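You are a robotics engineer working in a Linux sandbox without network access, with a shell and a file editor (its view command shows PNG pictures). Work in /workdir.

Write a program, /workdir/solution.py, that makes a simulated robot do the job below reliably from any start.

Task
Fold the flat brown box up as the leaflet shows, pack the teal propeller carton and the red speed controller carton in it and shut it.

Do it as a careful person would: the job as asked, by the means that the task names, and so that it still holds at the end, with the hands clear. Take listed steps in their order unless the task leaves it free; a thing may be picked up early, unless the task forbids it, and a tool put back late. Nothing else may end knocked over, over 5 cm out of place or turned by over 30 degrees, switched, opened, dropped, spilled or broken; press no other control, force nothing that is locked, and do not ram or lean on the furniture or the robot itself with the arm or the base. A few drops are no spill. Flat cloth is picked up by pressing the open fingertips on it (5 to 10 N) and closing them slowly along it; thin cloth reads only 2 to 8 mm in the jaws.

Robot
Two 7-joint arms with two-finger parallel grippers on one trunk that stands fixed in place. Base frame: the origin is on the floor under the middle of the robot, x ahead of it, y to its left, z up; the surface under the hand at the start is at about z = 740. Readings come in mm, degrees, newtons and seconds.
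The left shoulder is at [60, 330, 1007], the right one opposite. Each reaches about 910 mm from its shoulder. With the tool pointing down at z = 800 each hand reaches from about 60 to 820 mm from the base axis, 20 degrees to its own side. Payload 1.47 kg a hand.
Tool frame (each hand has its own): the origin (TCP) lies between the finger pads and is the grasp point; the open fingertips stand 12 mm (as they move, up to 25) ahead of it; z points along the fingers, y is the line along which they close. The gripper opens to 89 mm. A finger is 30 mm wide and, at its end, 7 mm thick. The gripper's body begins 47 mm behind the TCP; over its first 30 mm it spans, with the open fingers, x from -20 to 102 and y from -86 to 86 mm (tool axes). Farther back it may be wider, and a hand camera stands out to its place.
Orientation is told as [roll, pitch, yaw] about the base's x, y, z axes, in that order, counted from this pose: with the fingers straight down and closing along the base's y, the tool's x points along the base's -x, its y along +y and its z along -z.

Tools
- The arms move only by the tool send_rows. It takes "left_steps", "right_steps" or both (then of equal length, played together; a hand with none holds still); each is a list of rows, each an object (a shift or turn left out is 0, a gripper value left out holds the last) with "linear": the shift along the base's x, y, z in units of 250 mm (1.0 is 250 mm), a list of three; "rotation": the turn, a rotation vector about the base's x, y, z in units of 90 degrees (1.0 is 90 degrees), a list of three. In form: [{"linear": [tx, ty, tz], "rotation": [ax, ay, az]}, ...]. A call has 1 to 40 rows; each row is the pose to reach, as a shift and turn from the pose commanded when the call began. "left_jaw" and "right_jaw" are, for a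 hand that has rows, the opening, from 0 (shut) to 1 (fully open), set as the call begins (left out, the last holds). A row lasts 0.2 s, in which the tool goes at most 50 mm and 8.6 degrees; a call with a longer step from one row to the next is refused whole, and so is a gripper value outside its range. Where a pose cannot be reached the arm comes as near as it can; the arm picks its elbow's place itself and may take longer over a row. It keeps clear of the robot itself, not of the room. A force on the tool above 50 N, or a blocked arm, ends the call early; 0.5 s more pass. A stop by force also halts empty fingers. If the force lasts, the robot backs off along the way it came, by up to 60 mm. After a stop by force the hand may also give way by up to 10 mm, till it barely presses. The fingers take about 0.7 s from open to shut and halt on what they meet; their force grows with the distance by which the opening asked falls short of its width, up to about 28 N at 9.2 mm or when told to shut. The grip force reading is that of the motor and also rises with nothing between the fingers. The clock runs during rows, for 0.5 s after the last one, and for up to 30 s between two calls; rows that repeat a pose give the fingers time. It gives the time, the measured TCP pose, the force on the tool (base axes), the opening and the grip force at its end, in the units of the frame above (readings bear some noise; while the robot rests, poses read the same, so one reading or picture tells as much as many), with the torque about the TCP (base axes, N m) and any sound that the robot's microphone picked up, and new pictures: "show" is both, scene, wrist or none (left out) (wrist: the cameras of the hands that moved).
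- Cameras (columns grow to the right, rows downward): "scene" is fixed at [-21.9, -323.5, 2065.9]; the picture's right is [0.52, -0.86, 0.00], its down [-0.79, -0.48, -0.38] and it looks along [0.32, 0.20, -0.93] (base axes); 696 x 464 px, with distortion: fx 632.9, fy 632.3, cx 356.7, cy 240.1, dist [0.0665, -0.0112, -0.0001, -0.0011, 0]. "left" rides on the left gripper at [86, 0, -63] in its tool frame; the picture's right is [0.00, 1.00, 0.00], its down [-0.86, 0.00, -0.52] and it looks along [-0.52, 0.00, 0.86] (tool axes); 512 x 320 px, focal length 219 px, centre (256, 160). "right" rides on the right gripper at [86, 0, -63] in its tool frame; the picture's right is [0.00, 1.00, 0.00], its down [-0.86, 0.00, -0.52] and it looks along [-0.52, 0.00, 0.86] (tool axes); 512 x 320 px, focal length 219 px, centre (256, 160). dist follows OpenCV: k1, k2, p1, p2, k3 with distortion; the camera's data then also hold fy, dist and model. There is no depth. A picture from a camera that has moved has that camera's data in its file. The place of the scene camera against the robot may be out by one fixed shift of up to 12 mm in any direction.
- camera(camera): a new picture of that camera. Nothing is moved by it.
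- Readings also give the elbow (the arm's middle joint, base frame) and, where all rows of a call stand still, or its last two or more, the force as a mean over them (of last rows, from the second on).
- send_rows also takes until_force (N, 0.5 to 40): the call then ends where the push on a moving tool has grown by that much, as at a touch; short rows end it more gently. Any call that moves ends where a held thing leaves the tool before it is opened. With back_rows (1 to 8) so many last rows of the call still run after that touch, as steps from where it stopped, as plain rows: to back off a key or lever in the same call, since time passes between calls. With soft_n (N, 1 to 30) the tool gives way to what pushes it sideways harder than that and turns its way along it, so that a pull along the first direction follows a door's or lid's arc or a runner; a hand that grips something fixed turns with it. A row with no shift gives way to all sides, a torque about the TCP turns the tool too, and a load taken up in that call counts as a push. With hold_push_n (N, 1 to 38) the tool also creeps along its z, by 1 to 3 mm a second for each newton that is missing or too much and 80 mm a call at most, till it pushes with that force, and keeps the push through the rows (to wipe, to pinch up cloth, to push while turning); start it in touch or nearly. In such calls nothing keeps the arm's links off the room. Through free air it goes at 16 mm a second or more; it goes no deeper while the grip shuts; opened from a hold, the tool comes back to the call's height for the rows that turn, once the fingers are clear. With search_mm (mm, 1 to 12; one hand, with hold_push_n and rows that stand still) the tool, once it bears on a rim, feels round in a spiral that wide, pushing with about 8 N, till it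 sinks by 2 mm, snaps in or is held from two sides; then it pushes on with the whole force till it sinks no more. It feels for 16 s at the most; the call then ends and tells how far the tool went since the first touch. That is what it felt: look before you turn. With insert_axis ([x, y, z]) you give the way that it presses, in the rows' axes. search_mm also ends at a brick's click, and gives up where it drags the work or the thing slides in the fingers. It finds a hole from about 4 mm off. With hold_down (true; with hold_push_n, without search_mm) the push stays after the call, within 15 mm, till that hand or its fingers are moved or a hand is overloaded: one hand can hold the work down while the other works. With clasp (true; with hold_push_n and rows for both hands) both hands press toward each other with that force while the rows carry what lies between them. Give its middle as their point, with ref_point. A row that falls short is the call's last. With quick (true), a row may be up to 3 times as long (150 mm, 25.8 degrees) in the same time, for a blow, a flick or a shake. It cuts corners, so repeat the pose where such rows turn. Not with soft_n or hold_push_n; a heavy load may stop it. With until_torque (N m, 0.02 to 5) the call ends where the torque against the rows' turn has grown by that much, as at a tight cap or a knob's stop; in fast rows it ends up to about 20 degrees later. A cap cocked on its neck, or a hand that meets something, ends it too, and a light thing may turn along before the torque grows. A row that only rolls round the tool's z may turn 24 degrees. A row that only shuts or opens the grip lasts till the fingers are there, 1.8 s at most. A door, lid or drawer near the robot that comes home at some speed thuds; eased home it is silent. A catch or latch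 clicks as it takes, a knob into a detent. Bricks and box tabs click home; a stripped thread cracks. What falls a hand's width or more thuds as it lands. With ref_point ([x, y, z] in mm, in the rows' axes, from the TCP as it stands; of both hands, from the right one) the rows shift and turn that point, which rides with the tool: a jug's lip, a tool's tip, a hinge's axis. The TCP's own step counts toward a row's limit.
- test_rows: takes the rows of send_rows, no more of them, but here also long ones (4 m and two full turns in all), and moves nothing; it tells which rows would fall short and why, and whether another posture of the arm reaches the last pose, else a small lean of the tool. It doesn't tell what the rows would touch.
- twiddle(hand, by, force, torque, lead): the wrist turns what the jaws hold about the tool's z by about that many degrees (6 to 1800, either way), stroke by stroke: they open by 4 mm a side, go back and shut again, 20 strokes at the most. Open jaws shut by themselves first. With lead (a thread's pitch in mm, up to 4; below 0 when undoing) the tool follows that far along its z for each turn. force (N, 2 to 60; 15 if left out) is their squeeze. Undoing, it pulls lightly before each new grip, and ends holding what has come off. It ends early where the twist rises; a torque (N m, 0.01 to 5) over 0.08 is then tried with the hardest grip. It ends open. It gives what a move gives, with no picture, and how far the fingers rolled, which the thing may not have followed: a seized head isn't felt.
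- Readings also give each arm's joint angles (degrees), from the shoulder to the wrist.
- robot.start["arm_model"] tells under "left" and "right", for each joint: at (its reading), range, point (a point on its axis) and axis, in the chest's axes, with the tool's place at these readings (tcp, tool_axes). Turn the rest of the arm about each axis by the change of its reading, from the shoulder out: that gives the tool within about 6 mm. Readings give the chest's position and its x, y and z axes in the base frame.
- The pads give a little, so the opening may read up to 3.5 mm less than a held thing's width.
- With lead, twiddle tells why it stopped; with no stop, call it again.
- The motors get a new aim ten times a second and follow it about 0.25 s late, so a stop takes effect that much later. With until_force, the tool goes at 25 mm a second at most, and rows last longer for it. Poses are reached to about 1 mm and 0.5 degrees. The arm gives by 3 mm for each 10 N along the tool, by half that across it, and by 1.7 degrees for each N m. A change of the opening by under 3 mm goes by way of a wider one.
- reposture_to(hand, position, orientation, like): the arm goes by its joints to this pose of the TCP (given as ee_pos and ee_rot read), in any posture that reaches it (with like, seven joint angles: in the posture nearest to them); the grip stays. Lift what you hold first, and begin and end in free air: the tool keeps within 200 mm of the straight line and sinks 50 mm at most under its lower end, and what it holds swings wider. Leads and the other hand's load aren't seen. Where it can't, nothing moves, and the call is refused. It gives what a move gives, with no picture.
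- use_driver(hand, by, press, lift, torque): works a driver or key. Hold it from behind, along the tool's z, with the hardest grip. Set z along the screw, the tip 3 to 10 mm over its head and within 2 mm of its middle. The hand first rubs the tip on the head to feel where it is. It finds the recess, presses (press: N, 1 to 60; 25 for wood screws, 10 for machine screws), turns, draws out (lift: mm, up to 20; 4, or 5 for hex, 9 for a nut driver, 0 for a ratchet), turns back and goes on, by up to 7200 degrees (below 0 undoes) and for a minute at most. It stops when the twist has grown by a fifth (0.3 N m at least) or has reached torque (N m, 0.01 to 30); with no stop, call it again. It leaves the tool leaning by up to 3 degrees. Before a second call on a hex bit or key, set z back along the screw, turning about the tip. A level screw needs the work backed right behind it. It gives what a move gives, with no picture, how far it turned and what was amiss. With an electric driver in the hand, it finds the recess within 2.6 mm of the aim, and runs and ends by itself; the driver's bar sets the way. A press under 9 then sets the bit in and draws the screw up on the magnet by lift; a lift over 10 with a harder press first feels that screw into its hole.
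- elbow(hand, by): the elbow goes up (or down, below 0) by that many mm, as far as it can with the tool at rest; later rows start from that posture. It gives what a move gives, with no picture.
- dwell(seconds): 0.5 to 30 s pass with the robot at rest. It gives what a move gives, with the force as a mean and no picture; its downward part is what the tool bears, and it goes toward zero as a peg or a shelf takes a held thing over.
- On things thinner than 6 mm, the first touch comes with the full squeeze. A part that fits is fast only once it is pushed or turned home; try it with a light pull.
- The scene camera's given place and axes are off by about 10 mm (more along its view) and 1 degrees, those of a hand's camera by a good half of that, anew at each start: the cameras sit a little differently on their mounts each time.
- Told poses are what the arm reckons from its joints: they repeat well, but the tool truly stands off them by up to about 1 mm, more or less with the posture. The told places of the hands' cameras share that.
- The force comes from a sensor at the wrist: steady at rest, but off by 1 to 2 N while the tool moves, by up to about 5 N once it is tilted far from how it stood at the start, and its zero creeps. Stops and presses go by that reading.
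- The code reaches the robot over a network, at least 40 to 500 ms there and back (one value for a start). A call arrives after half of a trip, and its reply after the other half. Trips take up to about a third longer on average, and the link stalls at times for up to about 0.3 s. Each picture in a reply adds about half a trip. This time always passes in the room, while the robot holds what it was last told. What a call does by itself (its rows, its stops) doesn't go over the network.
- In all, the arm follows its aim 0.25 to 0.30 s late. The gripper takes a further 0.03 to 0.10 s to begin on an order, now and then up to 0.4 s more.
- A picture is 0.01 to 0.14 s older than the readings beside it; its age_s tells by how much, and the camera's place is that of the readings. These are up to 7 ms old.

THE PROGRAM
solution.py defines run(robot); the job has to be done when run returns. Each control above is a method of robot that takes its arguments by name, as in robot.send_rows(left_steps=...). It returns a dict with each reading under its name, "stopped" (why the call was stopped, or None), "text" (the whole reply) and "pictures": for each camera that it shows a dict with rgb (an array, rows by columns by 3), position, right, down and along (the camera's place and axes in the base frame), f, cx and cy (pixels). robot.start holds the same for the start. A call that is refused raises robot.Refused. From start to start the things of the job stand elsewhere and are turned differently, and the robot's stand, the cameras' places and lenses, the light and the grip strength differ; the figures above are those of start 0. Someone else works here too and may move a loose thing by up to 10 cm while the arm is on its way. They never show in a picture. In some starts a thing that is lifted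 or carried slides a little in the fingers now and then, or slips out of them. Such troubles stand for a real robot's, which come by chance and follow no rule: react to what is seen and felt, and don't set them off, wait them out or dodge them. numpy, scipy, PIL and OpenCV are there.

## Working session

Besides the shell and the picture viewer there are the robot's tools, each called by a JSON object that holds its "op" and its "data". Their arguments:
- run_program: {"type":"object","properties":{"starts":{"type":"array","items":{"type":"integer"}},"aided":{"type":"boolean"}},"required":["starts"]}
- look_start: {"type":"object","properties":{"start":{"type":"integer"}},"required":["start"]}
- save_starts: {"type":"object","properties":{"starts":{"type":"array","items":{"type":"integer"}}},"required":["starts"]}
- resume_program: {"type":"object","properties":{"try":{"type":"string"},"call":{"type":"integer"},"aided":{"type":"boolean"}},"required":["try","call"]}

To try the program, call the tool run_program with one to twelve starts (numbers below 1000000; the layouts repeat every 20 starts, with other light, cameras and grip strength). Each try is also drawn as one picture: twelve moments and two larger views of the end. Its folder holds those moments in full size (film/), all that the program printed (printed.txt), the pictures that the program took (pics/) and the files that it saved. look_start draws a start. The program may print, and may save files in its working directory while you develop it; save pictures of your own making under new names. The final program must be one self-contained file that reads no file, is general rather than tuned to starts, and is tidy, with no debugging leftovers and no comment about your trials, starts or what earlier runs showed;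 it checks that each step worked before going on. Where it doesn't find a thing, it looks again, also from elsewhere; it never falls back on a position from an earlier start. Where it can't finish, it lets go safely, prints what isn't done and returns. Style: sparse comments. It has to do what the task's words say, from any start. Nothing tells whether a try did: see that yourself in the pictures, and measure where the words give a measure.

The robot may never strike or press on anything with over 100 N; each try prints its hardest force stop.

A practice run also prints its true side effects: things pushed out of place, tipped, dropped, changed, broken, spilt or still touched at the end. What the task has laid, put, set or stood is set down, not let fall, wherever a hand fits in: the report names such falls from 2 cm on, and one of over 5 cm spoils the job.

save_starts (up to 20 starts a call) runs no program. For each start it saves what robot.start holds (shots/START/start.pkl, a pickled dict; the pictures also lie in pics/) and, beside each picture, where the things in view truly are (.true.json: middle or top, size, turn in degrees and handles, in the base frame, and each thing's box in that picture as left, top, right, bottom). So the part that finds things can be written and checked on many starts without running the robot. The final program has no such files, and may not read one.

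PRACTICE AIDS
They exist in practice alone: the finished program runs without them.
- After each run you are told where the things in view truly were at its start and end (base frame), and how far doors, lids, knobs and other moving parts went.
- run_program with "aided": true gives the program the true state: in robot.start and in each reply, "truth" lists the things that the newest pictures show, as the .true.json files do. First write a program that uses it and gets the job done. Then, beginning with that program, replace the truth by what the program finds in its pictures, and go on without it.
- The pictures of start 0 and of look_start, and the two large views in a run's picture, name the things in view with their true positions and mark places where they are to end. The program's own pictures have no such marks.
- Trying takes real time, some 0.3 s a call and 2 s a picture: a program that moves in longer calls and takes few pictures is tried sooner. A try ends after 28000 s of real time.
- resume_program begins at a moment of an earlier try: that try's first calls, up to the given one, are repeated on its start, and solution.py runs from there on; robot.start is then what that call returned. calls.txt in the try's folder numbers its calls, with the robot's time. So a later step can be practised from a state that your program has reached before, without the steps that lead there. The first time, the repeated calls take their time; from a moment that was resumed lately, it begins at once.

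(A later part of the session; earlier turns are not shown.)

```bash
cd /workdir && cat src/40_job.py
```

```text
PRELOADS = (14, 15, 17, 20)


class Job(Sight):
    def __init__(self, robot):
        super().__init__(robot)
        self.held_at = None
        self.carrying = False

    # ---- making room ----

    def plan_place(self):
        """Where both hands can reach all of the blank: clear of the bench's edge, or well over it."""
        for x in [*np.arange(min(max(self.edge + 165, 405), 500), self.edge + 154, -5), self.edge + 92]:
            most, wish = np.interp(x, (420, 460, 500, 540), (235, 200, 160, 115)), self.box.origin[1]
            if self.end_of("left") == 1:
                v, low, high = Y, 50, min(most, 95)
            else:
                v, low, high = -Y, min(130, most), most
                wish = max([wish] + [c.corners()[:, 1].max() + LID_END + 52 for c in self.cartons.values()
                                     if abs(c.frame.origin[0] - x) < 170])
            for y in sorted([np.clip(wish, low, high), *np.linspace(low, high, 6)], key=lambda y: abs(y - wish)):
                place = Frame((x, y, self.table), v)
                outline = place.point(OUTLINE)
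                if all(gap(outline, points) > room for points, room in self.clutter):
                    return place
        return place

    def make_room(self, place, room):
        """Moves the cartons that lie within room mm of the blank's way to its place."""
        taken = np.vstack([f.point(OUTLINE) for f in (self.box, place)])
        for name in sorted(CARTONS, key=lambda n: self.cartons[n].frame.origin[1]):
            for tries in range(5):
                carton = self.cartons[name]
                if gap(carton.corners(), taken) > room:
                    break
                carton = self.find_carton(name)
                rest = [c.corners() for n, c in self.cartons.items() if n != name]
                here = carton.frame.origin
                spots = [vec(x, y, here[2]) for x in np.arange(max(self.edge + 90, 390), 660, 15)
                         for y in np.arange(-340, -100, 15)]
                for spot in sorted(spots, key=lambda s: np.linalg.norm(s - here) + 4 * max(0, -270 - s[1])):
                    there = carton.corners() + spot - here
                    if (gap(there, taken) > 58 and all(gap(there, c) > 40 for c in rest)
                            and all(gap(there, points) > 2 * wide for points, wide in self.clutter)):
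                        break
                else:
                    raise Unfinished("there is no room for the box")
                clear = all(gap(np.vstack([there, carton.corners()]), c) > 25 for c in rest)
                if self.pick(name, tries):
                    lift = (14 if clear else 36) * Z
                    self.move("right", [self.shifted("right", lift), self.shifted("right", lift + spot - here)], mm=25)
                    self.set_down(lift[2])
                    self.find_carton(name, spot)
            else:
                raise Unfinished(f"the {name} carton could not be moved out of the way")

    def shove(self, start, way, path, jaw):
        """Pushes the blank by its edge at start, first toward way, through the frames in path."""
        start, way = vec(*start), vec(*way)
        middle = self.box.point(start)
        h = "left" if middle[1] + path[-1].point(start)[1] > 0 else "right"
        self.park(other(h))
        cam = way if self.box.way(way) @ (3, 1 if h == "left" else -1, 0) > 0 else -way
        lean = 0.0
        if way[0] and (way[0] < 0 or middle[0] < 290):
            lean = 18.0 if way[0] < 0 else 25.0
        c, s = along(lean)
        at = lambda f, back, z: self.tip((*(start - way * (15 * c + back)), z + 15 * s), cam, lean * way, jaw, frame=f)
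        self.fly(h, at(self.box, 14, 8), jaw)
        z = self.feel(h, lambda z: at(self.box, 14, z), 0)
        z = 0.8 if z is None else z + 1
        self.log("bench", h, z)
        if z < 3:
            self.move(h, [at(self.box, 14, z)] + [at(f, 0, z) for f in [self.box] + path], mm=12, hold=1)
            self.move(h, at(path[-1], 6, z + 2), mm=10)
            self.box = path[-1]
        self.log("shoved", h)
        self.move(h, self.shifted(h, 70 * Z))

    def square_up(self, place):
        """Pushes the blank to its place, one end after the other while it is askew."""
        ends = ((-90.0, SIDE + WALL), (212.0, WING + WING_DEPTH))
        others = (((-155.0, 83.0), (0.0, SIDE + WALL)), ((288.0, 74.0), (100.0, SIDE + WALL)))

        def elbow_room(spot):
            return min(250, np.linalg.norm((box.point((80 - spot[1], spot[0])) - SHOULDERS["left"])[:2]))

        for _ in range(12):
            box = self.box
            need = [place.origin[0] - box.point((0, v))[0] for v, _ in ends]
            dx, dy = (place.origin - box.origin)[:2]
            self.log("square", "left", dx, dy, box.skew())
            if abs(box.skew()) > 3.5:
                k = int(np.argmax(np.abs(need)))
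                if need[k] > 0 > need[1 - k] + 10:
                    k = 1 - k
                (v, half), pivot = ends[k], box.point((0, ends[1 - k][0]))
                arm = box.point((0, v)) - pivot
                sweep = math.asin(np.clip((arm[0] + need[k]) / np.linalg.norm(arm), -0.7, 0.7)) - math.asin(unit(arm)[0])
                turns = [turn(Z, -math.degrees(sweep) * np.sign(arm[1]) * s) for s in (0.33, 0.67, 1)]
                path = [Frame(pivot + T @ (box.origin - pivot), T @ box.axes[:, 1]) for T in turns]
                if need[k] > 0:
                    v, half = max((ends[k], *others[k]), key=elbow_room)
                self.shove((-np.sign(need[k]) * half, v), (np.sign(need[k]), 0), path, 0)
            elif abs(dx) > 9 or self.on_brink():
                self.shove((-np.sign(dx) * (SIDE + WALL), 60), (np.sign(dx), 0), [Frame(box.origin + dx * X, place.axes[:, 1])], 80)
            elif abs(dy) > 15:
                way = np.sign(box.axes[1, 1] * dy)
                self.shove((0, FRONT_END - 3 if way > 0 else LID_END), (0, way), [place], 80)
            else:
                return
            self.find_box("left", 60, 260)
        raise Unfinished("the blank could not be pushed to where both hands reach it")

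    def on_brink(self):
        """Tells whether the near flaps end so close to the bench's edge that a finger would catch on it."""
        return 105 < self.box.origin[0] - self.edge < 148

    def at_place(self, place, slack):
        near = np.all(np.abs(place.origin - self.box.origin)[:2] < vec(9, 15) + slack)
        return near and abs(self.box.skew()) < 3.5 + slack / 4 and not self.on_brink()

    def arrange(self):
        """Brings the blank to where it can be folded, with nothing in the way, and holds it there."""
        for rounds in range(4):
            place = self.plan_place()
            self.log("place", "right", place.origin)
            self.make_room(place, 42)
            if rounds or not self.at_place(place, 0):
                self.find_box("left", 60, 260)
            self.square_up(place)
            if not rounds:
                self.calibrate()
                if self.on_brink():
                    continue
            self.make_room(self.box, 28)
            self.hold("right", -16 * self.end_of("left"))
            if self.at_place(place, 14):
                return
            self.let_go("right")
        raise Unfinished("the blank does not stay in its place")

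    # ---- holding ----

    def hold(self, h, spot):
        """One hand presses the box down at a place v on the card, or on the front wall; the other one looks."""
        e, eye, self.held_at = self.end_of(h), other(h), spot
        if spot == "wall":
            v, z, cam, lean, push, start = -79, RIM, (0, -1), (0, -25), 28, 11
        else:
            v, z, cam, lean, push, start = spot, CARD, (1, 0), (0, 30 * e), 32, 70 if spot > LID else 11
        for _ in range(4):
            self.track(eye)
            finger = self.box.point((0, v))
            if self.press(h, lambda z: self.tip((0, v, z), cam, lean), z, push, start):
                stage = self.stage
                if v > LID and stage == "open":
                    self.stage = "lid"
                self.track(eye)
                if np.linalg.norm(self.box.point((0, v)) - finger) < 9:
                    return
                self.stage = stage
            self.stand_by(h)
        raise Unfinished("the box could not be held down")

    def holds(self, h):
        return h in self.pressing and self.felt(h)[2] > 17

    def keep_hold(self, h):
        if not self.holds(h):
            self.stand_by(h)
            self.hold(h, self.held_at)

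    # ---- folding ----

    def pry(self, h, hinge, out, length, cam, angle, preload=14.0):
        """Lifts a flat flap by pressing a pad on its edge, far enough to leave it standing off the bench."""
        hinge, out, jaw = vec(*hinge), vec(*out), 40.0
        at = lambda r, z: self.tip((*(hinge + out * r), z), cam, 7 * out, jaw, out)
        self.keep_hold(other(h))
        self.fly(h, at(length + 8, 7), jaw)
        free = self.felt(h)
        z = self.feel(h, lambda z: at(length + 8, z), 0)
        z = self.feel(h, lambda z: at(length + 8, z), 0, 4) if z is None else z
        z = -1.2 if z is None else max(z + 0.2, -1.2)
        self.log("bench", h, z)
        r, push, down = length + 2, 0.0, 0.0
        for _ in range(8):
            r -= np.clip((preload - push) * 0.7, 0, 8)
            self.move(h, at(r, z - 0.3), mm=4, hold=1)
            push, down = (self.felt(h) - free)[:2] @ out, (self.felt(h) - free)[2]
            z += 0.2 * max(0, down - 2.5)
            if not self.holds(other(h)):
                self.move(h, [at(r + 15, z + 2), at(length + 10, 40)], mm=12)
                return False
            if push > preload - 2 and down < 5 or r < length - 26:
                break
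        self.log("preload", h, r - length, push, _)

        def arc(deg):
            (c, s), crease = along(deg), 4.0 * min(1, deg / 10)
            return at(r + (length - 0.6 * push) * (c - 1) - 0.6 * crease * s - more * c,
                      z + length * s - 0.3 * (push * s - crease * c) - 0.5 * more * s)

        more = 0.0
        for a, b, mm in ((0, 6, 2), (6, 15, 2), (15, 30, 3), (30, angle, 4)):
            self.move(h, [arc(t) for t in np.linspace(a, b, 4)[1:]], mm=mm, hold=int(b < angle))
            felt = self.felt(h) - free
            radial = vec(felt[:2] @ out, felt[2]) @ along(b)
            self.log("arc", h, b, radial)
            more += np.clip(0.55 * (preload - radial), -3, 3)
        self.move(h, [arc(angle * 0.7), at(length + 8, length * along(angle * 0.45)[1])], mm=8)
        return radial > 5

    def sweep(self, h, hinge, out, length, cam, to):
        """Carries the edge of a raised flap on a pad, then pushes it over; gives the force it meets at the end."""
        hinge, out, jaw = vec(*hinge), vec(*out), 40.0
        at = lambda r, z: self.tip((*(hinge + out * r), z), cam, 7 * out, jaw, out)
        arm = length - 9

        def on(deg):
            c, s = along(deg)
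            if deg <= 90:
                return at(length * c + 1.5 * s - np.interp(deg, (30, 90), (7, 3)), max(4, length * s - 10.5))
            return at(arm * c + 1.5 * s - 2, 1.5 + arm * s - 1.5 * c)

        self.fly(h, at(length + 8, 5), jaw, over=90)
        free = self.felt(h)
        degs = list(np.arange(22, to, 12)) + [to]
        self.move(h, [on(d) for d in degs], mm=9, hold=1)
        for _ in range(5):
            high = self.above(h, on(to))
            if high < 0.7 or np.linalg.norm(self.felt(h) - free) > 17:
                break
            self.move(h, self.shifted(h, self.box.way((*(-out * high * 0.4), -min(high * 1.3, 5)))), mm=3, hold=1)
        borne = np.linalg.norm(self.felt(h) - free)
        self.log("swept", h, borne)
        self.move(h, [on(d) for d in degs[::-1] if d >= 90] + [on(70), at(length * 0.8, length + 30)], mm=14)
        self.log("back", h)
        return borne

    def fold(self, h, what, pry_at, sweep_at, out, length, cam, to, least):
        """Folds a flat flap far past upright, so that it springs back to about where it belongs."""
        for preload in PRELOADS:
            if not self.pry(h, pry_at, out, length, cam, 52, preload) and not self.holds(other(h)):
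                continue
            self.track(h)
            if self.sweep(h, sweep_at, out, length, cam, to) > least:
                return
        raise Unfinished(f"{what} could not be folded up")

    def sides(self):
        e = self.end_of("left")
        for s in (1, -1):
            self.fold("left", "a side", (s * SIDE, 10 * e), (s * SIDE, 30 * e), (s, 0), WALL, (0, e), 163, 5)
            self.stage = "one side" if s > 0 else "sides"

    def ear(self, h, s):
        """Pushes an ear inward and pinches it against its side wall."""
        e = self.end_of(h)
        at = lambda du, dv, z=16, jaw=0: self.tip((s * (SIDE + du), e * (EAR + dv), z), (0, e), jaw=jaw)
        self.fly(h, at(47, 14), 0)
        self.move(h, [at(32, 28), at(0, 36), at(-12, 34)], mm=10)
        self.log("ear1", h)
        self.move(h, at(-10, 26, jaw=60), jaw=60, hold=2)
        self.move(h, [at(-10, -5, jaw=60), at(-3, -32, jaw=60)], mm=8)
        self.move(h, at(-1.5, -32, jaw=10), jaw=0, hold=5)
        pinched = self.arms.width(h)
        self.move(h, at(-3, -32, jaw=18), jaw=18, hold=1)
        self.move(h, at(-3, -32, 80, jaw=18), mm=15)
        self.log("ear", h, pinched)
        return pinched > 5.5

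    def ears(self):
        for h in HANDS:
            if h == "right":
                self.hold("left", 40 if self.end_of("left") == 1 else -16)
            for s in (1, -1):
                for _ in range(3):
                    self.keep_hold(other(h))
                    self.track(h)
                    if self.ear(h, s):
                        break
                else:
                    raise Unfinished("an ear could not be folded in")
        self.stage = "ears"

    def front(self):
        h = self.hand_at(-1)
        if other(h) not in self.pressing:
            self.hold(other(h), 40)
        for preload in PRELOADS:
            self.track(h)
            if self.pry(h, (0, ROLL), (0, -1), 49, (1, 0), 65, preload):
                break
        else:
            raise Unfinished("the front wall could not be lifted")
        self.track(h)
        at = lambda v, z: self.tip((0, v, z), (1, 0), (0, -10), 40, (0, -1))
        self.fly(h, at(-185, 8), 40)
        self.move(h, [at(*p) for p in ((-168, 8), (-160, 20), (-150, 35), (-135, 52), (-115, 68), (-95, 78), (-76, 82), (-60, 80))], mm=6, hold=1)
        self.log("carried", h)
        self.move(h, [at(-100, 85), at(-150, 80), at(-160, 110)], mm=15)
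        self.log("rest", h)
        for _ in range(3):
            if self.roll(h):
                self.stage = "tray"
                return
        raise Unfinished("the inner wall's tabs did not click into the base")

    def roll(self, h):
        """Rolls the inner wall over the ears and wedges it down; tells whether its tabs clicked."""
        at = lambda v, z: self.tip((0, v, z), (1, 0))
        self.fly(h, at(-165, 60), 0, over=125)
        free = self.felt(h)
        self.arms.heard = []
        self.move(h, [at(*p) for p in ((-140, 60), (-115, 70), (-95, 78), (-75, 80), (-58, 79), (-46, 74))], mm=8)
        for v, z in ((-39, 66), (-43, 57), (-46, 49), (-45, 42), (-43, 34), (-46, 24), (-54, 18)):
            self.move(h, at(v, z), mm=5, hold=1)
            self.log("roll", h, v, z)
            if z > 30 and (self.felt(h) - free)[2] > 13:
                break
        else:
            for _ in range(18):
                _, out, down = self.felt(h) - free
                if self.arms.heard.count("click") > 1 or down > 38 or self.arms.last["stopped"]:
                    break
                lack = 13 + 0.3 * down - out
                v -= np.clip(lack * 0.9, -2, 8)
                z -= 0 if lack > 4 else 3 if down < 20 else 2
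                self.move(h, at(v, z), mm=4, hold=1)
                self.log("wedge", h, v, z)
        self.move(h, [at(v + 4, z + 8), at(-36, max(z + 12, 40)), at(-40, 120)], mm=10)
        self.log("rolled", h, self.arms.heard)
        if self.arms.heard.count("click") < 2:
            self.track(h)
            self.fly(h, at(-74, RIM + 20), 0, over=125)
            self.move(h, at(-74, RIM - 10), mm=3, hold=1, until_force=30)
            self.move(h, at(-74, 120), mm=20)
            self.log("topped", h, self.arms.heard)
        return "click" in self.arms.heard

    def swing(self, h, start, angles):
        """Grips the lid's flap and swings it about the back wall's foot, taut so that the lid stays straight."""
        def at(t, taut, out=0.0):
            flap = np.interp(t, (10, 50), (65, 90))
            p = vec(BACK, CARD / 2) + (FLAP - BACK + taut) * along(t) + (15 + out) * along(flap)
            return self.tip((0, *p), (1, 0), (0, 90 - flap))

        self.fly(h, at(start, 0), 80, over=100 + 3 * start)
        self.move(h, at(start, 0), jaw=0, hold=4)
        self.log("flap", h, self.arms.width(h))
        held = self.arms.width(h) > 1.2
        if held:
            for leg in angles:
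                self.move(h, [at(t, 4 if t > 0 else 0) for t in leg], mm=16, hold=1)
                self.log("swing", h, leg[-1])
            held, start = self.arms.width(h) > 1.2, angles[-1][-1]
        self.move(h, self.arms.cmd[h], jaw=50, hold=2)
        self.move(h, [at(start, 0, 20), at(start + 20, 15, 50)], mm=20)
        self.log("left", h)
        return held

    def back(self):
        """Raises the back wall with the lid, then lays the lid down again for its wings and flap."""
        h = self.hand_at(1)
        self.hold(other(h), 30)
        for preload in PRELOADS:
            self.pry(h, (0, FLAP), (0, 1), LID_END - FLAP, (1, 0), 55, preload)
            self.track(h)
            if self.swing(h, 0, [range(10, 91, 10), range(80, -1, -10)]):
                self.stage = "open"
                return
        raise Unfinished("the back wall could not be raised")

    def lid(self):
        h = self.hand_at(1)
        self.hold(other(h), 158)
        for s in (1, -1):
            self.fold(h, "a lid wing", (s * WING, 198), (s * WING, 215), (s, 0), WING_DEPTH, (0, 1), 172, 1.5)
            self.stage = "one wing" if s > 0 else "wings"
        self.track(h)
        if self.sweep(h, (0, FLAP), (0, 1), LID_END - FLAP, (1, 0), 133) < 1.5:
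            self.fold(h, "the lid's flap", (0, FLAP), (0, FLAP), (0, 1), LID_END - FLAP, (1, 0), 133, 1.5)
        self.stand_by(h)
        self.stand_by(other(h))
        self.stage = "open"

    # ---- packing ----

    def pick(self, name, tries):
        """Grips a carton with the right hand, after a last look from just above it; tells whether it is held."""
        h = "right"
        for _ in range(3):
            carton = self.cartons[name]
            f, (_, width, height) = carton.frame, carton.size
            cam = min((f.way((0, s)) for s in (1, -1)), key=lambda c: abs(split(h, attitude(c))[0] + 180))
            if any(room > 50 and gap((f.origin + 102 * cam)[None], points) < 10 for points, room in self.clutter):
                cam = -cam
            at = lambda z: self.tip((0, 0, z), (0, f.axes[:, 1] @ cam), jaw=width, frame=f)
            self.fly(h, at(height + 25), min(89, width + 34), over=140)
            seen = self.see_carton(self.picture(h), name, 0.7)
            now = self.cartons[name]
            still = now.size == carton.size and carton.shift_to(now) < 20 and abs(now.frame.axes[:, 1] @ cam) > 0.9
            if still:
                break
        if not still or not (seen or tries):
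            self.move(h, self.shifted(h, 65 * Z))
            return False
        f = now.frame
        self.move(h, at(height + 12), mm=12)
        self.move(h, at(3), mm=5, hold=1, until_force=10)
        if self.above(h, at(0)) < height - 9:
            self.move(h, self.shifted(h, max(0, self.felt(h)[2] / 4) * Z), jaw=0, hold=3)
            self.log("gripped", h, self.arms.width(h))
            self.carrying = abs(self.arms.width(h) - width + 1.5) < 5
            if self.carrying:
                return True
            self.move(h, self.arms.cmd[h], jaw=min(89, width + 34), hold=2)
        self.move(h, at(height + 90))
        return False

    def set_down(self, height, early=25.0):
        """Lowers the held carton, about this high over its place, till it stands; keeps it if it stands too early."""
        h, width = "right", self.arms.width("right")
        goal = self.shifted(h, -height * Z)
        if width > 12:
            for force in (4.5, 9):
                self.move(h, (goal[0] - 4 * Z, goal[1]), mm=4, hold=1, until_force=force)
                self.log("down", h, width, self.above(h, goal))
                if not 3 < self.above(h, goal) <= early:
                    break
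            if self.above(h, goal) > early:
                self.move(h, (goal[0] + height * Z, goal[1]), mm=20)
                return
            self.move(h, self.shifted(h, 1.5 * Z), jaw=width + 12, hold=2)
        self.carrying = False
        self.move(h, self.shifted(h, 85 * Z), mm=25)

    def pack(self):
        h = "right"
        self.park("left")
        places = {"teal": ((32, 8), (0, -1)), "red": ((-35, 0), (1, 0))}
        for name, (spot, cam) in places.items():
            placed = False
            for tries in range(6):
                if self.packed(self.find_box(h, 0, 190), name):
                    break
                if placed and any(self.packed(self.view(h, self.box.origin + d, X, 190), name) for d in (70 * Y, -70 * Y)):
                    break
                carton = self.find_carton(name)
                if not self.pick(name, tries):
                    continue
                grasp = self.arms.cmd[h]
                at = lambda z: self.tip((*spot, CARD + 3 + z), cam, jaw=carton.size[1])
                self.travel(h, self.route(h, at(RIM + 14), 125), mm=30)
                self.log("carried", h, self.arms.width(h))
                self.set_down(RIM + 14)
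                placed = not self.carrying
                if self.carrying:
                    self.travel(h, self.route(h, (grasp[0] + 30 * Z, grasp[1]), 125), mm=30)
                    self.set_down(30, early=99)
            else:
                raise Unfinished(f"the {name} carton is not in the box")

    # ---- shutting ----

    def tuck_lid(self):
        """One hand brings the lid over from behind, the other one guides its flap in behind the front wall."""
        back, front = self.hand_at(1), self.hand_at(-1)
        self.hold(front, "wall")

        def behind(t, d=108.0, clear=0.0):
            if t <= 90:
                p = on_lid(t)
                return self.tip((0, p[0] + 16.5 + clear, max(p[1] - 35, 12)), (0, 1))
            return self.tip((0, *(on_lid(t, d) + 1.5 * along(t - 90) + (15, 0))), (0, 1))

        def tuck(v, z):
            return self.tip((0, *(vec(v, z) - 15 * along(25))), (0, -1), (0, -25))

        self.fly(back, behind(5, clear=22), 0, over=190)
        self.move(back, [behind(t) for t in range(10, 101, 5)], mm=15)
        self.log("upright", back)
        self.move(back, [behind(*p) for p in ((115, 90), (125, 75), (135, 60), (144, 52))], mm=7, hold=1)
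        self.log("over", back)
        self.let_go(front, self.box.way((0, -45, 26)))
        self.arms.go(**{back: [behind(152, 47), behind(160, 44)], front: tuck(-110, 82)}, mm=4, hold=1)
        self.log("low", back)
        self.move(front, [tuck(-88, 82), tuck(-61, 78)], mm=5, hold=1)
        self.log("tucked", front)
        self.arms.go(**{back: behind(174, 44), front: tuck(-61, 65)}, mm=2.5, hold=1)
        self.log("entered", back)
        self.move(front, [tuck(-95, 72), tuck(-95, 108), self.tip((0, -62, 100), (0, -1), (0, -20))], mm=15)
        self.move(front, self.tip((0, -62, RIM + 12), (0, -1), (0, -20)), mm=6)
        self.log("pressed", front)
        self.move(back, [self.shifted(back, self.box.way(d)) for d in ((0, 0, 15), (0, 120, 70))], mm=20)

    def press_home(self):
        """Presses the lid's front edge down; tells whether it goes as low as the rims."""
        h = self.hand_at(-1)
        at = lambda z: self.tip((0, -64, z), (0, -1), (0, -3))
        if np.linalg.norm(self.arms.cmd[h][0] - at(RIM)[0]) > 40:
            self.fly(h, at(RIM + 40), 0, over=150)
        self.move(h, at(RIM + 8), mm=4, deg=5)
        stopped = self.move(h, at(RIM - 5), mm=2, until_force=8)
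        proud = self.above(h, at(RIM))
        self.log("home", h, proud)
        self.move(h, at(RIM + 60), mm=12)
        self.log("free", h)
        return stopped and proud < 4.5

    def shut(self):
        for _ in range(2):
            self.stage = "packed"
            self.tuck_lid()
            self.stage = "shut"
            if any(self.press_home() and self.looks_shut() for _ in range(2)):
                return
        raise Unfinished("the lid does not lie flush")

    def give_up(self):
        """Sets down what is carried, lets go of the box and lifts the hands clear."""
        if self.carrying:
            self.set_down(self.arms.cmd["right"][0][2] - self.table - 26, early=999)
        for h in HANDS:
            self.let_go(h)
            self.move(h, self.arms.cmd[h], jaw=max(self.jaw[h], 18), hold=1)
            self.move(h, self.shifted(h, max(0, self.table + 200 - self.arms.cmd[h][0][2]) * Z), mm=20)


def run(robot):
    job = Job(robot)
    steps = [("find the things", job.survey), ("make room", job.arrange), ("raise the sides", job.sides),
             ("turn the ears in", job.ears), ("raise and lock the front wall", job.front), ("raise the back wall", job.back),
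             ("fold the lid's wings and flap", job.lid), ("pack the cartons", job.pack), ("shut the lid", job.shut)]
    for k, (_, step) in enumerate(steps):
        try:
            step()
        except Exception as trouble:
            print(f"Stopped: {trouble}. Not done: {', '.join(name for name, _ in steps[k:])}.")
            with contextlib.suppress(robot.Refused):
                job.give_up()
            return
    print("The box is folded, packed and shut.")
```

```bash
cd /workdir && cat src/00_base.py src/20_hands.py
```

```text
import contextlib
import math
import re
import numpy as np
import cv2
from scipy.optimize import least_squares, minimize
from scipy.spatial.transform import Rotation as Rot

DOWN = np.diag([-1.0, 1.0, -1.0])
X, Y, Z = np.eye(3)
HANDS = ("left", "right")
SHOULDERS = {"left": np.array([60.0, 330, 1007]), "right": np.array([60.0, -330, 1007])}
READY = np.array([20.0, -25, 0, 140, 0, 50, 20])  # elbow up, the camera ahead of the hand


def vec(*a):
    return np.array(a, float)


def unit(v):
    v = np.asarray(v, float)
    return v / np.linalg.norm(v)


def turn(axis, deg):
    return Rot.from_rotvec(unit(axis) * math.radians(deg)).as_matrix()


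def rotvec(R):
    return np.degrees(Rot.from_matrix(R).as_rotvec())


def from_rpy(rpy):
    return Rot.from_euler("xyz", rpy, degrees=True).as_matrix() @ DOWN


def to_rpy(R):
    return Rot.from_matrix(R @ DOWN).as_euler("xyz", degrees=True)


def blend(a, b, s):
    w = Rot.from_matrix(b[1] @ a[1].T).as_rotvec()
    return a[0] + (b[0] - a[0]) * s, Rot.from_rotvec(w * s).as_matrix() @ a[1]


def stop_row(why):
    row = re.search(r"row (\d+)", why)
    return int(row.group(1)) if row else 1


def linkage(model, angles):
    """The elbow, the TCP and the tool's axes at these joint angles, in the chest's frame."""
    R, t, joints = np.eye(3), np.zeros(3), []
    for at, point, axis, angle in zip(model["at"], np.array(model["point"]), model["axis"], angles):
        joints.append(R @ point + t)
        S = turn(axis, angle - at)
        R, t = R @ S, R @ (point - S @ point) + t
    return joints[3], R @ model["tcp"] + t, R @ np.transpose(model["tool_axes"])


class Arms:
    """Absolute poses (position, rotation matrix) on top of the relative rows."""

    def __init__(self, robot):
        self.robot = robot
        self.last = robot.start
        self.cmd = {h: self.pose(h) for h in HANDS}
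        self.heard = []

    def pose(self, h):
        return np.array(self.last[h + "_ee_pos"], float), from_rpy(self.last[h + "_ee_rot"])

    def force(self, h):
        return np.array(self.last[h + "_wrist_force"], float)

    def width(self, h):
        return self.last[h + "_width"]

    def reposture(self, h, pose, like, elbow_y):
        """Goes to the pose by the joints, starting from the angles like, with the elbow near elbow_y."""
        model, chest = self.robot.start["arm_model"][h], np.array(self.last["chest position"])

        def misses(q):
            elbow, p, R = linkage(model, q)
            return np.hstack([p + chest - pose[0], 4 * rotvec(R @ pose[1].T), 0.3 * (elbow[1] - elbow_y), 0.03 * (q - like)])

        low, high = np.transpose(model["range"])
        angles = least_squares(misses, np.clip(like, low + 1, high - 1), bounds=(low, high)).x
        try:
            self.last = self.robot.reposture_to(hand=h, position=pose[0].tolist(), orientation=to_rpy(pose[1]).tolist(),
                                                like=angles.tolist())
            self.cmd[h] = self.pose(h)
        except self.robot.Refused:
            pass

    def rows(self, h, poses):
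        p0, R0 = self.cmd[h]
        return [{"linear": ((p - p0) / 250).tolist(), "rotation": (rotvec(R @ R0.T) / 90).tolist()} for p, R in poses]

    def steps(self, ways, mm, deg):
        """Cuts the ways into rows of at most mm and deg, the hands keeping step."""
        ways = {h: [self.cmd[h]] + w for h, w in ways.items()}
        path = {h: [] for h in ways}
        for i in range(max(len(w) for w in ways.values()) - 1):
            n = max(max(np.linalg.norm(w[i + 1][0] - w[i][0]) / mm,
                        np.linalg.norm(rotvec(w[i + 1][1] @ w[i][1].T)) / deg) for w in ways.values())
            n = max(1, math.ceil(n - 1e-6))
            for h, w in ways.items():
                path[h] += [blend(w[i], w[i + 1], k / n) for k in range(1, n + 1)]
        return path

    def go(self, left=None, right=None, jaw=None, mm=40.0, deg=8.0, hold=0, **opts):
        """Passes through the poses given for each hand; jaw is in mm. Gives the reason if it is stopped."""
        ways = {h: w if isinstance(w, list) else [w] for h, w in (("left", left), ("right", right)) if w is not None}
        for h in jaw or {}:
            ways.setdefault(h, [self.cmd[h]])
        legs = max(len(w) for w in ways.values()) + hold
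        ways = {h: w + w[-1:] * (legs - len(w)) for h, w in ways.items()}
        while any(ways.values()):
            path, n = self.steps(ways, mm, deg), 40
            for h, p in path.items():
                n = min([n] + [k for k, q in enumerate(p) if np.linalg.norm(rotvec(q[1] @ self.cmd[h][1].T)) > 150])
            args = {h + "_steps": self.rows(h, p[:n]) for h, p in path.items()}
            args.update({h + "_jaw": float(np.clip(w / 89.0, 0, 1)) for h, w in (jaw or {}).items()})
            self.last = self.robot.send_rows(**args, **opts)
            for sounds in re.findall(r"heard: (.*)", self.last["text"]):
                self.heard += re.findall(r"\w+", sounds)
            for h in path:
                self.cmd[h] = self.reached(h, path[h][:n])
            why = self.last["stopped"]
            if why and "left the tool" in why:
                n, why = max(1, stop_row(why) - 1), None
            if why:
                return why
            ways = {h: p[n:] for h, p in path.items()}

    def reached(self, h, rows):
        why = self.last["stopped"]
        if not why:
            short = f"{h} hand out of reach" in self.last["text"]
            (p, R), give = self.pose(h), np.linalg.norm(self.force(h))
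            off = max(np.linalg.norm(p - rows[-1][0]), np.linalg.norm(rotvec(R @ rows[-1][1].T)))
            return (p, R) if short and off > 1.5 + 0.5 * give else rows[-1]
        if "on the row's line" not in why:
            return self.pose(h)
        rows = [self.cmd[h]] + rows[:stop_row(why)]
        fine = [blend(a, b, s) for a, b in zip(rows[-5:], rows[-5:][1:]) for s in np.linspace(0, 1, 21)]
        return min(fine, key=lambda q: np.linalg.norm(q[0] - self.pose(h)[0]))
def reach(jaw):
    """How far the fingertips stand ahead of the TCP at this opening."""
    return math.sqrt(55.0 ** 2 - (jaw / 2 - 9) ** 2) - 29.8


def attitude(cam, lean=(0, 0, 0)):
    """Fingers down, the camera toward cam, the wrist leant toward lean by its length in degrees."""
    x = unit([cam[0], cam[1], 0])
    R = np.column_stack([x, np.cross(-Z, x), -Z])
    deg = np.linalg.norm(lean)
    return turn(np.cross(Z, lean), deg) @ R if deg > 1e-6 else R


def split(h, R):
    """The inverse of attitude: the yaw within what this wrist can turn, and the lean."""
    axis = np.cross(Z, -R[:, 2])
    s = np.linalg.norm(axis)
    deg = math.degrees(math.atan2(s, -R[2, 2]))
    lean = np.cross(axis, Z) / s * deg if s > 1e-6 else np.zeros(3)
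    x = (turn(axis, -deg) @ R if s > 1e-6 else R)[:, 0]
    low = -35 if h == "left" else -325
    return (math.degrees(math.atan2(-x[1], -x[0])) - low) % 360 + low, lean


def other(h):
    return "left" if h == "right" else "right"


class Hands:
    """Moves of the fingertips, given in the box's frame."""

    def __init__(self, robot):
        self.robot = robot
        self.arms = Arms(robot)
        self.jaw = {h: self.arms.width(h) for h in HANDS}
        self.pressing = {}
        self.table = 740.0
        self.box = None
        self.deepest = 1000.0

    def move(self, h, way=None, jaw=None, **opts):
        if jaw is not None:
            self.jaw[h] = jaw
        return self.arms.go(**{h: way}, jaw=None if jaw is None else {h: jaw}, **opts)

    def shifted(self, h, d):
        return self.arms.cmd[h][0] + d, self.arms.cmd[h][1]

    def route(self, h, goal, over):
        """Up, across and down; from or to a place deep on the bench it goes round in front of the leaflet."""
        (p0, R0), (p1, R1) = self.arms.cmd[h], goal
        z = self.table + over
        a, b = vec(p0[0], p0[1], max(p0[2], z)), vec(p1[0], p1[1], max(p1[2], z))
        way, end = [(a, R0)], [goal]
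        if abs(a[1] - b[1]) > 120 and not self.pressing:
            if a[0] > self.deepest:
                a = vec(self.deepest, *a[1:])
                way.append((a, R0))
            if b[0] > self.deepest:
                end.insert(0, (b, R1))
                b = vec(self.deepest, *b[1:])
        (y0, l0), (y1, l1) = split(h, R0), split(h, R1)
        n = max(1, math.ceil(abs(y1 - y0) / 45))
        for s in np.arange(1, n + 1) / n:
            way.append((a + (b - a) * s, attitude(turn(Z, y0 + (y1 - y0) * s) @ -X, l0 + (l1 - l0) * s)))
        return way + end

    def mind_elbow(self, h):
        """Keeps the elbow up; the right one also inside its shoulder, since a wall may be close on that side."""
        arms = self.arms
        if abs(arms.last[h + "_elbow"][1]) > (400 if h == "right" else 520):
            arms.last = self.robot.elbow(hand=h, by=200)
        if h == "right" and arms.last["right_elbow"][1] < -338 and arms.cmd[h][0][2] > self.table + 90:
            arms.reposture(h, arms.cmd[h], np.array(arms.last["right_joint angles"]), -295)

    def travel(self, h, way, jaw=None, mm=40.0):
        """Follows a route in stretches, minding the elbow in between."""
        outer = h == "right" and min(p[1] for p, _ in way) < -150
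        if outer:
            way = self.arms.steps({h: way}, 110, 46)[h]
        while way:
            n = 1 if outer else 3 if len(way) == 3 else 2
            self.mind_elbow(h)
            why = self.move(h, way[:n], jaw, mm=mm)
            if why:
                return why
            way = way[n:]

    def fly(self, h, goal, jaw=None, over=110, exact=True):
        self.let_go(h)
        way = self.route(h, goal, over)
        if jaw is not None and abs(jaw - self.jaw[h]) > 1 and way[0][0][2] > self.arms.cmd[h][0][2] + 1:
            self.move(h, way.pop(0))
        why = self.travel(h, way, jaw)
        if exact and not why and np.linalg.norm(self.arms.pose(h)[0] - goal[0]) > 1.5:
            self.arms.cmd[h] = self.arms.pose(h)
            why = self.move(h, goal)
        if why or np.linalg.norm(self.arms.pose(h)[0] - goal[0]) > (6 if exact else 120):
            self.log("fly", h, self.arms.last[h + "_joint angles"], goal[0])
            raise Unfinished(f"the {h} hand did not get to its place")

    def tip(self, p, cam, lean=(0, 0), jaw=0.0, pad=None, frame=None):
        """The pose with the fingertips' middle at p, or the tip of the pad on the side given."""
        frame = frame or self.box
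        R = attitude(frame.way(cam), frame.way(lean))
        q = frame.point(p) - reach(jaw) * R[:, 2]
        if pad is not None:
            q -= np.sign(R[:, 1] @ frame.way(pad)) * R[:, 1] * jaw / 2
        return q, R

    def felt(self, h):
        return self.arms.force(h) @ self.box.axes

    def above(self, h, pose):
        return (self.arms.pose(h)[0] - pose[0])[2]

    def end_of(self, h):
        """+1 for the hand at the lid's end of the box, -1 for the hand at its front."""
        return 1 if (self.box.axes[1, 1] > 0) == (h == "left") else -1

    def hand_at(self, end):
        return "left" if self.end_of("left") == end else "right"

    def feel(self, h, at, z, depth=2.0):
        """Presses lightly on a surface expected at height z; gives the height at which it is met, or None."""
        free = self.felt(h)[2]
        stopped = self.move(h, at(z - depth), mm=4, hold=2, until_force=15)
        if stopped or self.felt(h)[2] - free > 1.5:
            return self.above(h, at(0))

    def press(self, h, at, z, push, start=11):
        """Sets the shut fingers on the surface expected at height z and keeps pressing straight down on it."""
        self.fly(h, at(z + start), jaw=0, over=max(110, z + start + 40))
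        free = self.felt(h)
        if start > 12:
            self.move(h, at(z + 8), mm=6)
        met = self.feel(h, at, z, 1.0)
        met = self.feel(h, at, z, 4.5) if met is None else met
        self.log("touch", h, met)
        if met is None or abs(met - z) > 5:
            self.move(h, self.shifted(h, 60 * Z))
            return False
        self.pressing[h] = at(met + 3)
        self.move(h, at(met - 0.35 * push), mm=4, hold=1)
        for _ in range(6):
            error = self.felt(h) - free - push * Z
            if np.abs(error).max() < 2.5:
                break
            self.move(h, self.shifted(h, self.box.way(np.clip(0.45 * error, -5, 5))), mm=4, hold=1)
        self.log("eased", h, _)
        self.move(h, self.arms.cmd[h], hold=1, hold_push_n=-(self.arms.force(h) @ self.arms.cmd[h][1][:, 2]).clip(-34, -15), hold_down=True)
        self.log("hold", h)
        return (self.felt(h) - free)[2] > push / 2

    def let_go(self, h, away=100 * Z):
        if h in self.pressing:
            p, R = self.pressing.pop(h)
            self.move(h, [(p, R), (p + away, R)], mm=16)
```

```bash
cd /workdir && cat src/30_sight.py src/dbg.py src/exp.py build.sh
```

```text
class Sight(Hands):
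    """Finds the box and the cartons with the hands' cameras."""

    def __init__(self, robot):
        super().__init__(robot)
        self.mount = {h: np.zeros(6) for h in HANDS}
        self.stage = "flat"
        self.edge = self.edge_pics = self.clutter = None
        self.cartons = {}

    def picture(self, h):
        return remounted(self.robot.camera(camera=h)["pictures"][h], self.mount[h])

    def park(self, h):
        y = 430 if h == "left" else -210
        if abs(self.arms.cmd[h][0][1]) < abs(y) - 60 or self.arms.cmd[h][0][2] < self.table + 150:
            self.fly(h, (vec(440, y, self.table + 210), attitude(X)), over=170)

    def view(self, h, spot, cam, height, lean=20.0):
        """A picture of the spot from this height, the camera leading toward cam."""
        R = attitude(cam, -lean * cam)
        p = vec(spot[0], spot[1], self.table + height)
        p -= cam * ((R @ (86, 0, -63)) @ cam - (height + 100) * math.tan(math.radians(20 - lean)))
        wrist = p - 247 * R[:, 2] - SHOULDERS[h]
        p[0] += max(0, math.sqrt(max(0, 330 ** 2 - wrist[1] ** 2)) - wrist[0])
        self.fly(h, (p, R), 89, over=min(height, 170), exact=False)
        return self.picture(h)

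    def stand_by(self, h, aside=0.0):
        e = self.end_of(h)
        v, high = {"open": (185, 190), "packed": (120, 170)}.get(self.stage, (185, 140)) if e > 0 else (-130, 140)
        self.fly(h, self.tip((aside, v, high), (0, e), jaw=89), 89, over=high + 10, exact=False)

    # ---- the box ----

    def locate(self, pic, wide):
        """Updates the box's frame from a picture; gives how far it has moved, or None if it does not show."""
        marks = MARKS[self.stage]
        score, frame = search(pic, marks, self.box, 16, np.arange(-4.5, 5, 1.5))
        if wide:
            far = search(pic, marks, self.box, 130, np.arange(-33, 34, 1.5))
            score, frame = far if far[0] > 1.25 * score else (score, frame)
        frame, support = refine(pic, marks, frame)
        self.note(frame, score, support)
        if support.min() < 2 or support.sum() < 7:
            return None
        moved = np.linalg.norm(frame.point(OUTLINE) - self.box.point(OUTLINE), axis=1).max()
        self.box = frame
        return moved

    def track(self, h):
        """Looks at the box from this hand's end of it, again if it has moved or does not show."""
        for tries, aside in enumerate((0, 0, -35, 35, 0)):
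            self.stand_by(h, aside)
            moved = self.locate(self.picture(h), wide=tries > 1 or not self.pressing)
            if moved is not None and moved < 30:
                return
        raise Unfinished("the box is not to be seen")

    def find_box(self, h, v, height):
        """Looks down on the box around v, from other places if need be; gives the picture."""
        self.park(other(h))
        for dx, dy in ((0, 0), (0, 0), (40, -50), (-40, 50), (0, -120), (0, 0)):
            pic = self.view(h, self.box.point((0, v)) + (dx, dy, 0), X, height)
            moved = self.locate(pic, wide=True)
            if moved is not None and moved < 45:
                return pic
        raise Unfinished("the box is not to be seen")

    def overview(self, h, x, y, lean=31):
        self.fly(h, (vec(x, y, self.table + 280), attitude(X, -lean * X)), 89, over=280, exact=False)
        return self.picture(h)

    def survey(self):
        """Finds the bench's edge, what stands on the bench, the blank and the cartons."""
        for h, y, elbow_y in (("right", -170, -295), ("left", 200, 350)):
            self.arms.reposture(h, (vec(440, y, self.table + 280), attitude(X, -20 * X)), READY, elbow_y)
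        self.edge_pics = [self.overview("left", 440, 200, 20), self.overview("right", 440, -170, 20)]
        self.edge = bench_edge(self.edge_pics, self.table)
        x = max(self.edge + 190, 490)
        pics = [self.overview("right", x, -170), self.overview("left", x, 200)]
        self.clutter = clutter(pics, self.edge, self.table)
        self.deepest = min([points[:, 0].min() for points, room in self.clutter if room > 50], default=self.edge + 360) - 60
        for y in (200, 330, 70):
            pic = pics[1] if y == 200 else self.overview("left", x, y)
            (rival, _), (score, self.box) = sorted((find_blank(pic, Frame((self.edge + 180, y, self.table), v)) for v in (Y, -Y)),
                                                   key=lambda found: found[0])
            self.note(self.box, score, [9, rival])
            if score > max(22, 1.25 * rival):
                break
        else:
            raise Unfinished("the flat box was not found")
        for name in CARTONS:
            if not any(self.see_carton(pic, name, 0.75) for pic in pics):
                self.find_carton(name)

    def calibrate(self):
        """Finds how each camera sits on its hand from three views of the flat blank."""
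        for h in HANDS[::-1]:
            self.park(other(h))
            out = Y if h == "left" else -Y
            for _ in range(3):
                self.mount[h] = np.zeros(6)
                middle = self.box.point((0, 60))
                pics = [self.view(h, middle + dy * out, cam, height, lean)
                        for cam, lean, dy, height in ((-out, 20, -100, 180), (X, 20, 0, 220), (out, 0, 150, 190))]
                self.locate(pics[-1], wide=True)
                mount, frame, misfit = fit_mount(pics, self.box)
                self.note(frame, misfit, mount)
                if misfit < 0.8:
                    self.mount[h], self.box = mount, frame
                    break
            else:
                raise Unfinished(f"the {h} camera's views of the blank do not agree")
        self.log("edge", "left", self.edge)
        self.edge = bench_edge([remounted(pic, self.mount[h]) for pic, h in zip(self.edge_pics, HANDS)], self.table)

    # ---- the cartons ----

    def see_carton(self, pic, name, good=0.85):
        """Updates a carton's place from a picture; tells whether it showed whole."""
        for middle, patch in blobs(pic, name, self.table)[:3]:
            if middle[0] > self.edge - 20 and not patch[[0, -1]].any() and not patch[:, [0, -1]].any():
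                carton, match = fit_carton(pic, name, self.table, middle, patch)
                self.note(carton, name, match)
                if match > good:
                    self.cartons[name] = carton
                    return True
        return False

    def find_carton(self, name, near=None):
        """Looks at a carton from close by, searching the bench if it is not where it was."""
        if near is None and name in self.cartons:
            near = self.cartons[name].frame.origin
        places = [(150, -200), (330, -200), (150, 0), (330, 0), (150, -290)]
        while True:
            for aside in (0, 90) if near is not None else ():
                pic = self.view("right", near + aside * unit((420, -150, 0) - near * (1, 1, 0)), X, 160, np.interp(near[0], (450, 600), (0, 20)))
                if self.see_carton(pic, name):
                    return self.cartons[name]
            if not places:
                raise Unfinished(f"the {name} carton was not found")
            dx, y = places.pop(0)
            seen = blobs(self.overview("right", max(self.edge + dx, 490), y), name, self.table)
            near = next((middle for middle, _ in seen if middle[0] > self.edge - 20 and abs(middle[1]) < 520), None)

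    def packed(self, pic, name):
        return any(np.all(np.abs(self.box.local(middle)[:2]) < (72, 62)) for middle, _ in blobs(pic, name, self.table + CARD))

    def looks_shut(self):
        """Tells whether the lid lies level with the rims and a slit shows between it and the front wall."""
        h = self.hand_at(1)
        self.park(other(h))
        for aside in (0, -35, 35):
            self.stand_by(h, aside)
            pic = self.picture(h)
            if self.locate(pic, wide=False) is not None and len(measure(pic, SLIT, self.box, 3)) > 2:
                return True
        return False
import pickle
SHORT={'left side':'sL','right side':'sR','left front ear':'efL','right front ear':'efR','left back ear':'ebL','right back ear':'ebR','front wall':'fw','wall top':'top','inner wall':'in','back wall':'bw','lid':'lid','left lid wing':'wL','right lid wing':'wR','lid flap':'flap'}
DEEP=set(); SEEN={}; SHOTS=[]; SAID={}
def things(r): return {t['name'].replace('flat brown box ',''):t for t in r.get('truth',[])}
def angles(r):
    T=things(r); out=[]
    for k,s in SHORT.items():
        if k in T and abs(T[k]['now']-SAID.get(k,0))>=1.5: out.append(f"{s}={T[k]['now']:.0f}"); SAID[k]=T[k]['now']
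    return ' '.join(out)
def true_frame(r):
    T=things(r); b=T['flat brown box']; c=vec(*b['centre']); c[2]=740
    return Frame(c,turn(Z,b['yaw'])@Y)
def notes(r): return [l[:170] for l in r['text'].split('\n') if any(w in l for w in ('short','leant','sound','click','heard','left the','slid','clear of'))]
def f1(v): return '['+' '.join(f'{x:.1f}' for x in v)+']'
def _log(self,tag,h,*more):
    r=self.arms.last
    if tag in DEEP: r=dict(r,truth=self.robot.camera(camera='scene')['truth']+r['truth'])
    p,R=self.arms.pose(h); b=things(r).get('flat brown box')
    print(f"{r['t']:.0f}s",tag,h[0],*[f'{m:.1f}' if isinstance(m,float) else m for m in more],(r['stopped'] or '')[:7],*((f1(self.box.local(p+reach(self.arms.width(h))*R[:,2])),'F',f1(self.felt(h))) if self.box else ()),angles(r),
          *(('box',f1(self.box.local(b['centre'])[:2]),round((b['yaw']-math.degrees(math.atan2(-self.box.axes[0,1],self.box.axes[1,1]))+180)%360-180),b['tilt'] or '') if b and self.box else ()))
Hands.log=_log
def _picture(self,h):
    r=self.robot.camera(camera=h); pic=r['pictures'][h]; SEEN.update(things(r))
    SHOTS.append(dict(hand=h,stage=self.stage,pic=pic,pose=self.arms.pose(h),truth=r.get('truth',[]),t=self.arms.last['t'],pressing=set(self.pressing),mount=self.mount[h],guess=self.box and (self.box.origin,self.box.axes[:,1])))
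    return remounted(pic,self.mount[h])
Sight.picture=_picture
def tframe(sh):
    T=things(sh)
    if 'flat brown box' not in T: return None
    b=T['flat brown box']; c=np.array(b['centre'][:2],float); a=np.radians(b['yaw']); v=np.array([-np.sin(a),np.cos(a)]); u=np.array([v[1],-v[0]])
    P=np.array([c]+[T[k]['centre'][:2] for k in ('front wall','wall top','inner wall','back wall','lid','lid flap') if k in T],float)-c
    A=np.vstack([np.column_stack([np.ones(len(P)),P@v]),[0,57]]); k=np.linalg.lstsq(A,np.append(P@u,0),rcond=None)[0]
    return Frame(np.append(c+k[0]*u,740),v+k[1]*u)
def _note(self,f,a,b):
    sh=SHOTS[-1]; head=f"   see {len(SHOTS)-1} {sh['hand'][0]} {self.stage}"
    if isinstance(f,Carton):
        t=[t for k,t in things(sh).items() if k.startswith(a)]; e=''
        if t:
            t=t[0]; yaw=t['yaw']+(0 if t['size'][0]>t['size'][1] else 90)
            e='err '+f1([*(f.frame.origin-t['centre'])[:2],(math.degrees(math.atan2(f.frame.axes[1,1],f.frame.axes[0,1]))-yaw+90)%180-90])
        print(head,a,f.size[2],f1(f.frame.origin[:2]),f'{b:.2f}',e)
    else:
        t=tframe(sh); e=''
        if t: p=t.local(sh['pose'][0])[:2].clip(-200,200); e='err '+f1([*(t.local(f.point(p))[:2]-p),f.skew()-t.skew()])
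        print(head,f1([*f.origin[:2],f.skew()]),f'{a:.1f}',f1(b),e)
Sight.note=_note
def quiet(f):
    import io,contextlib,traceback
    def g(robot):
        buf=io.StringIO(); SEEN.update(things(robot.start))
        try:
            with contextlib.redirect_stdout(buf):
                try: f(robot)
                except Exception: print(traceback.format_exc()[-700:])
        finally:
            buf.write(str({k:v for k,v in NEED.items() if v>600})+str({k:v for k,v in ELB.items() if v<-345})+'\n')
            open("log.txt","w").write(buf.getvalue()); pickle.dump(SHOTS,open("shots.pkl","wb"))
    return g
def resumed(robot,S,stage=None,pressing=(),held_at=None):
    j=Job(robot); j.stage=stage or S['stage']; j.pressing={h:(j.arms.pose(h)[0]+5*Z,j.arms.pose(h)[1]) for h in pressing}; j.held_at=held_at
    j.mount={h:np.array(m) for h,m in zip(HANDS,S['mount'])}; j.edge=S['edge']; j.box=Frame((*S['box'][:2],740),S['box'][2:]); j.clutter=[]
    return j
SH={'left':vec(60,330,1007),'right':vec(60,-330,1007)}; NEED={}; ELB={}
def need(h,p,R):
    f=p-247*R[:,2]-SH[h]; a=f@R[:,2]; r=np.linalg.norm(f-a*R[:,2])
    return math.hypot(a,r-76)
_go=Arms.go
def go2(self,*a,**k):
    import sys
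    out=_go(self,*a,**k); f=sys._getframe(1)
    while f.f_code.co_name in ('move','fly','go','travel'): f=f.f_back
    for h in HANDS:
        if k.get(h) is not None: NEED[f.f_code.co_name]=max(NEED.get(f.f_code.co_name,0),round(need(h,*self.cmd[h])))
    ELB[f.f_code.co_name]=min(ELB.get(f.f_code.co_name,0),round(self.last['right_elbow'][1]))
    n=[l for l in notes(self.last) if 'click' not in l]
    if n or (self.last['stopped'] and 'until_force' not in k) or 'above 50' in self.last['text']: print('  !',f"{self.last['t']:.0f}s",f.f_code.co_name,n,(self.last['stopped'] or '')[:90 if 'limit at' not in self.last['text'] else 400])
    return out
Arms.go=go2
_rep=Arms.reposture; REP=[]
def rep2(self,h,pose,*a):
    b=self.last; _rep(self,h,pose,*a)
    print(f"{self.last['t']:.0f}s",'repost',h[0],'refused' if b is self.last else '',round(b[h+'_elbow'][1]),round(self.last[h+'_elbow'][1]),f1(self.pose(h)[0]-pose[0]),np.round(self.last[h+'_joint angles']).astype(int),notes(self.last) or '')
Arms.reposture=rep2
_run=run; _init=Job.__init__; JOB=[]; _gu=Job.give_up
def init2(self,robot): _init(self,robot); JOB.append(self)
def gu2(self):
    import traceback; print(traceback.format_exc()[-500:]); _gu(self)
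Job.__init__=init2; Job.give_up=gu2
@quiet
def run(robot):
    DEEP.update(("swing","upright","entered","free"))
    try: _run(robot)
    finally: j=JOB[-1]; print('edge',j.edge,[(r,f1(p.min(0)-(j.edge,0)),f1(p.max(0)-(j.edge,0))) for p,r in j.clutter or []])
cd /workdir; : > solution.py; for f in src/[0-9]*.py src/dbg.py src/exp.py; do cat $f >> solution.py; printf '\n\n' >> solution.py; done; python3 -m py_compile solution.py
```

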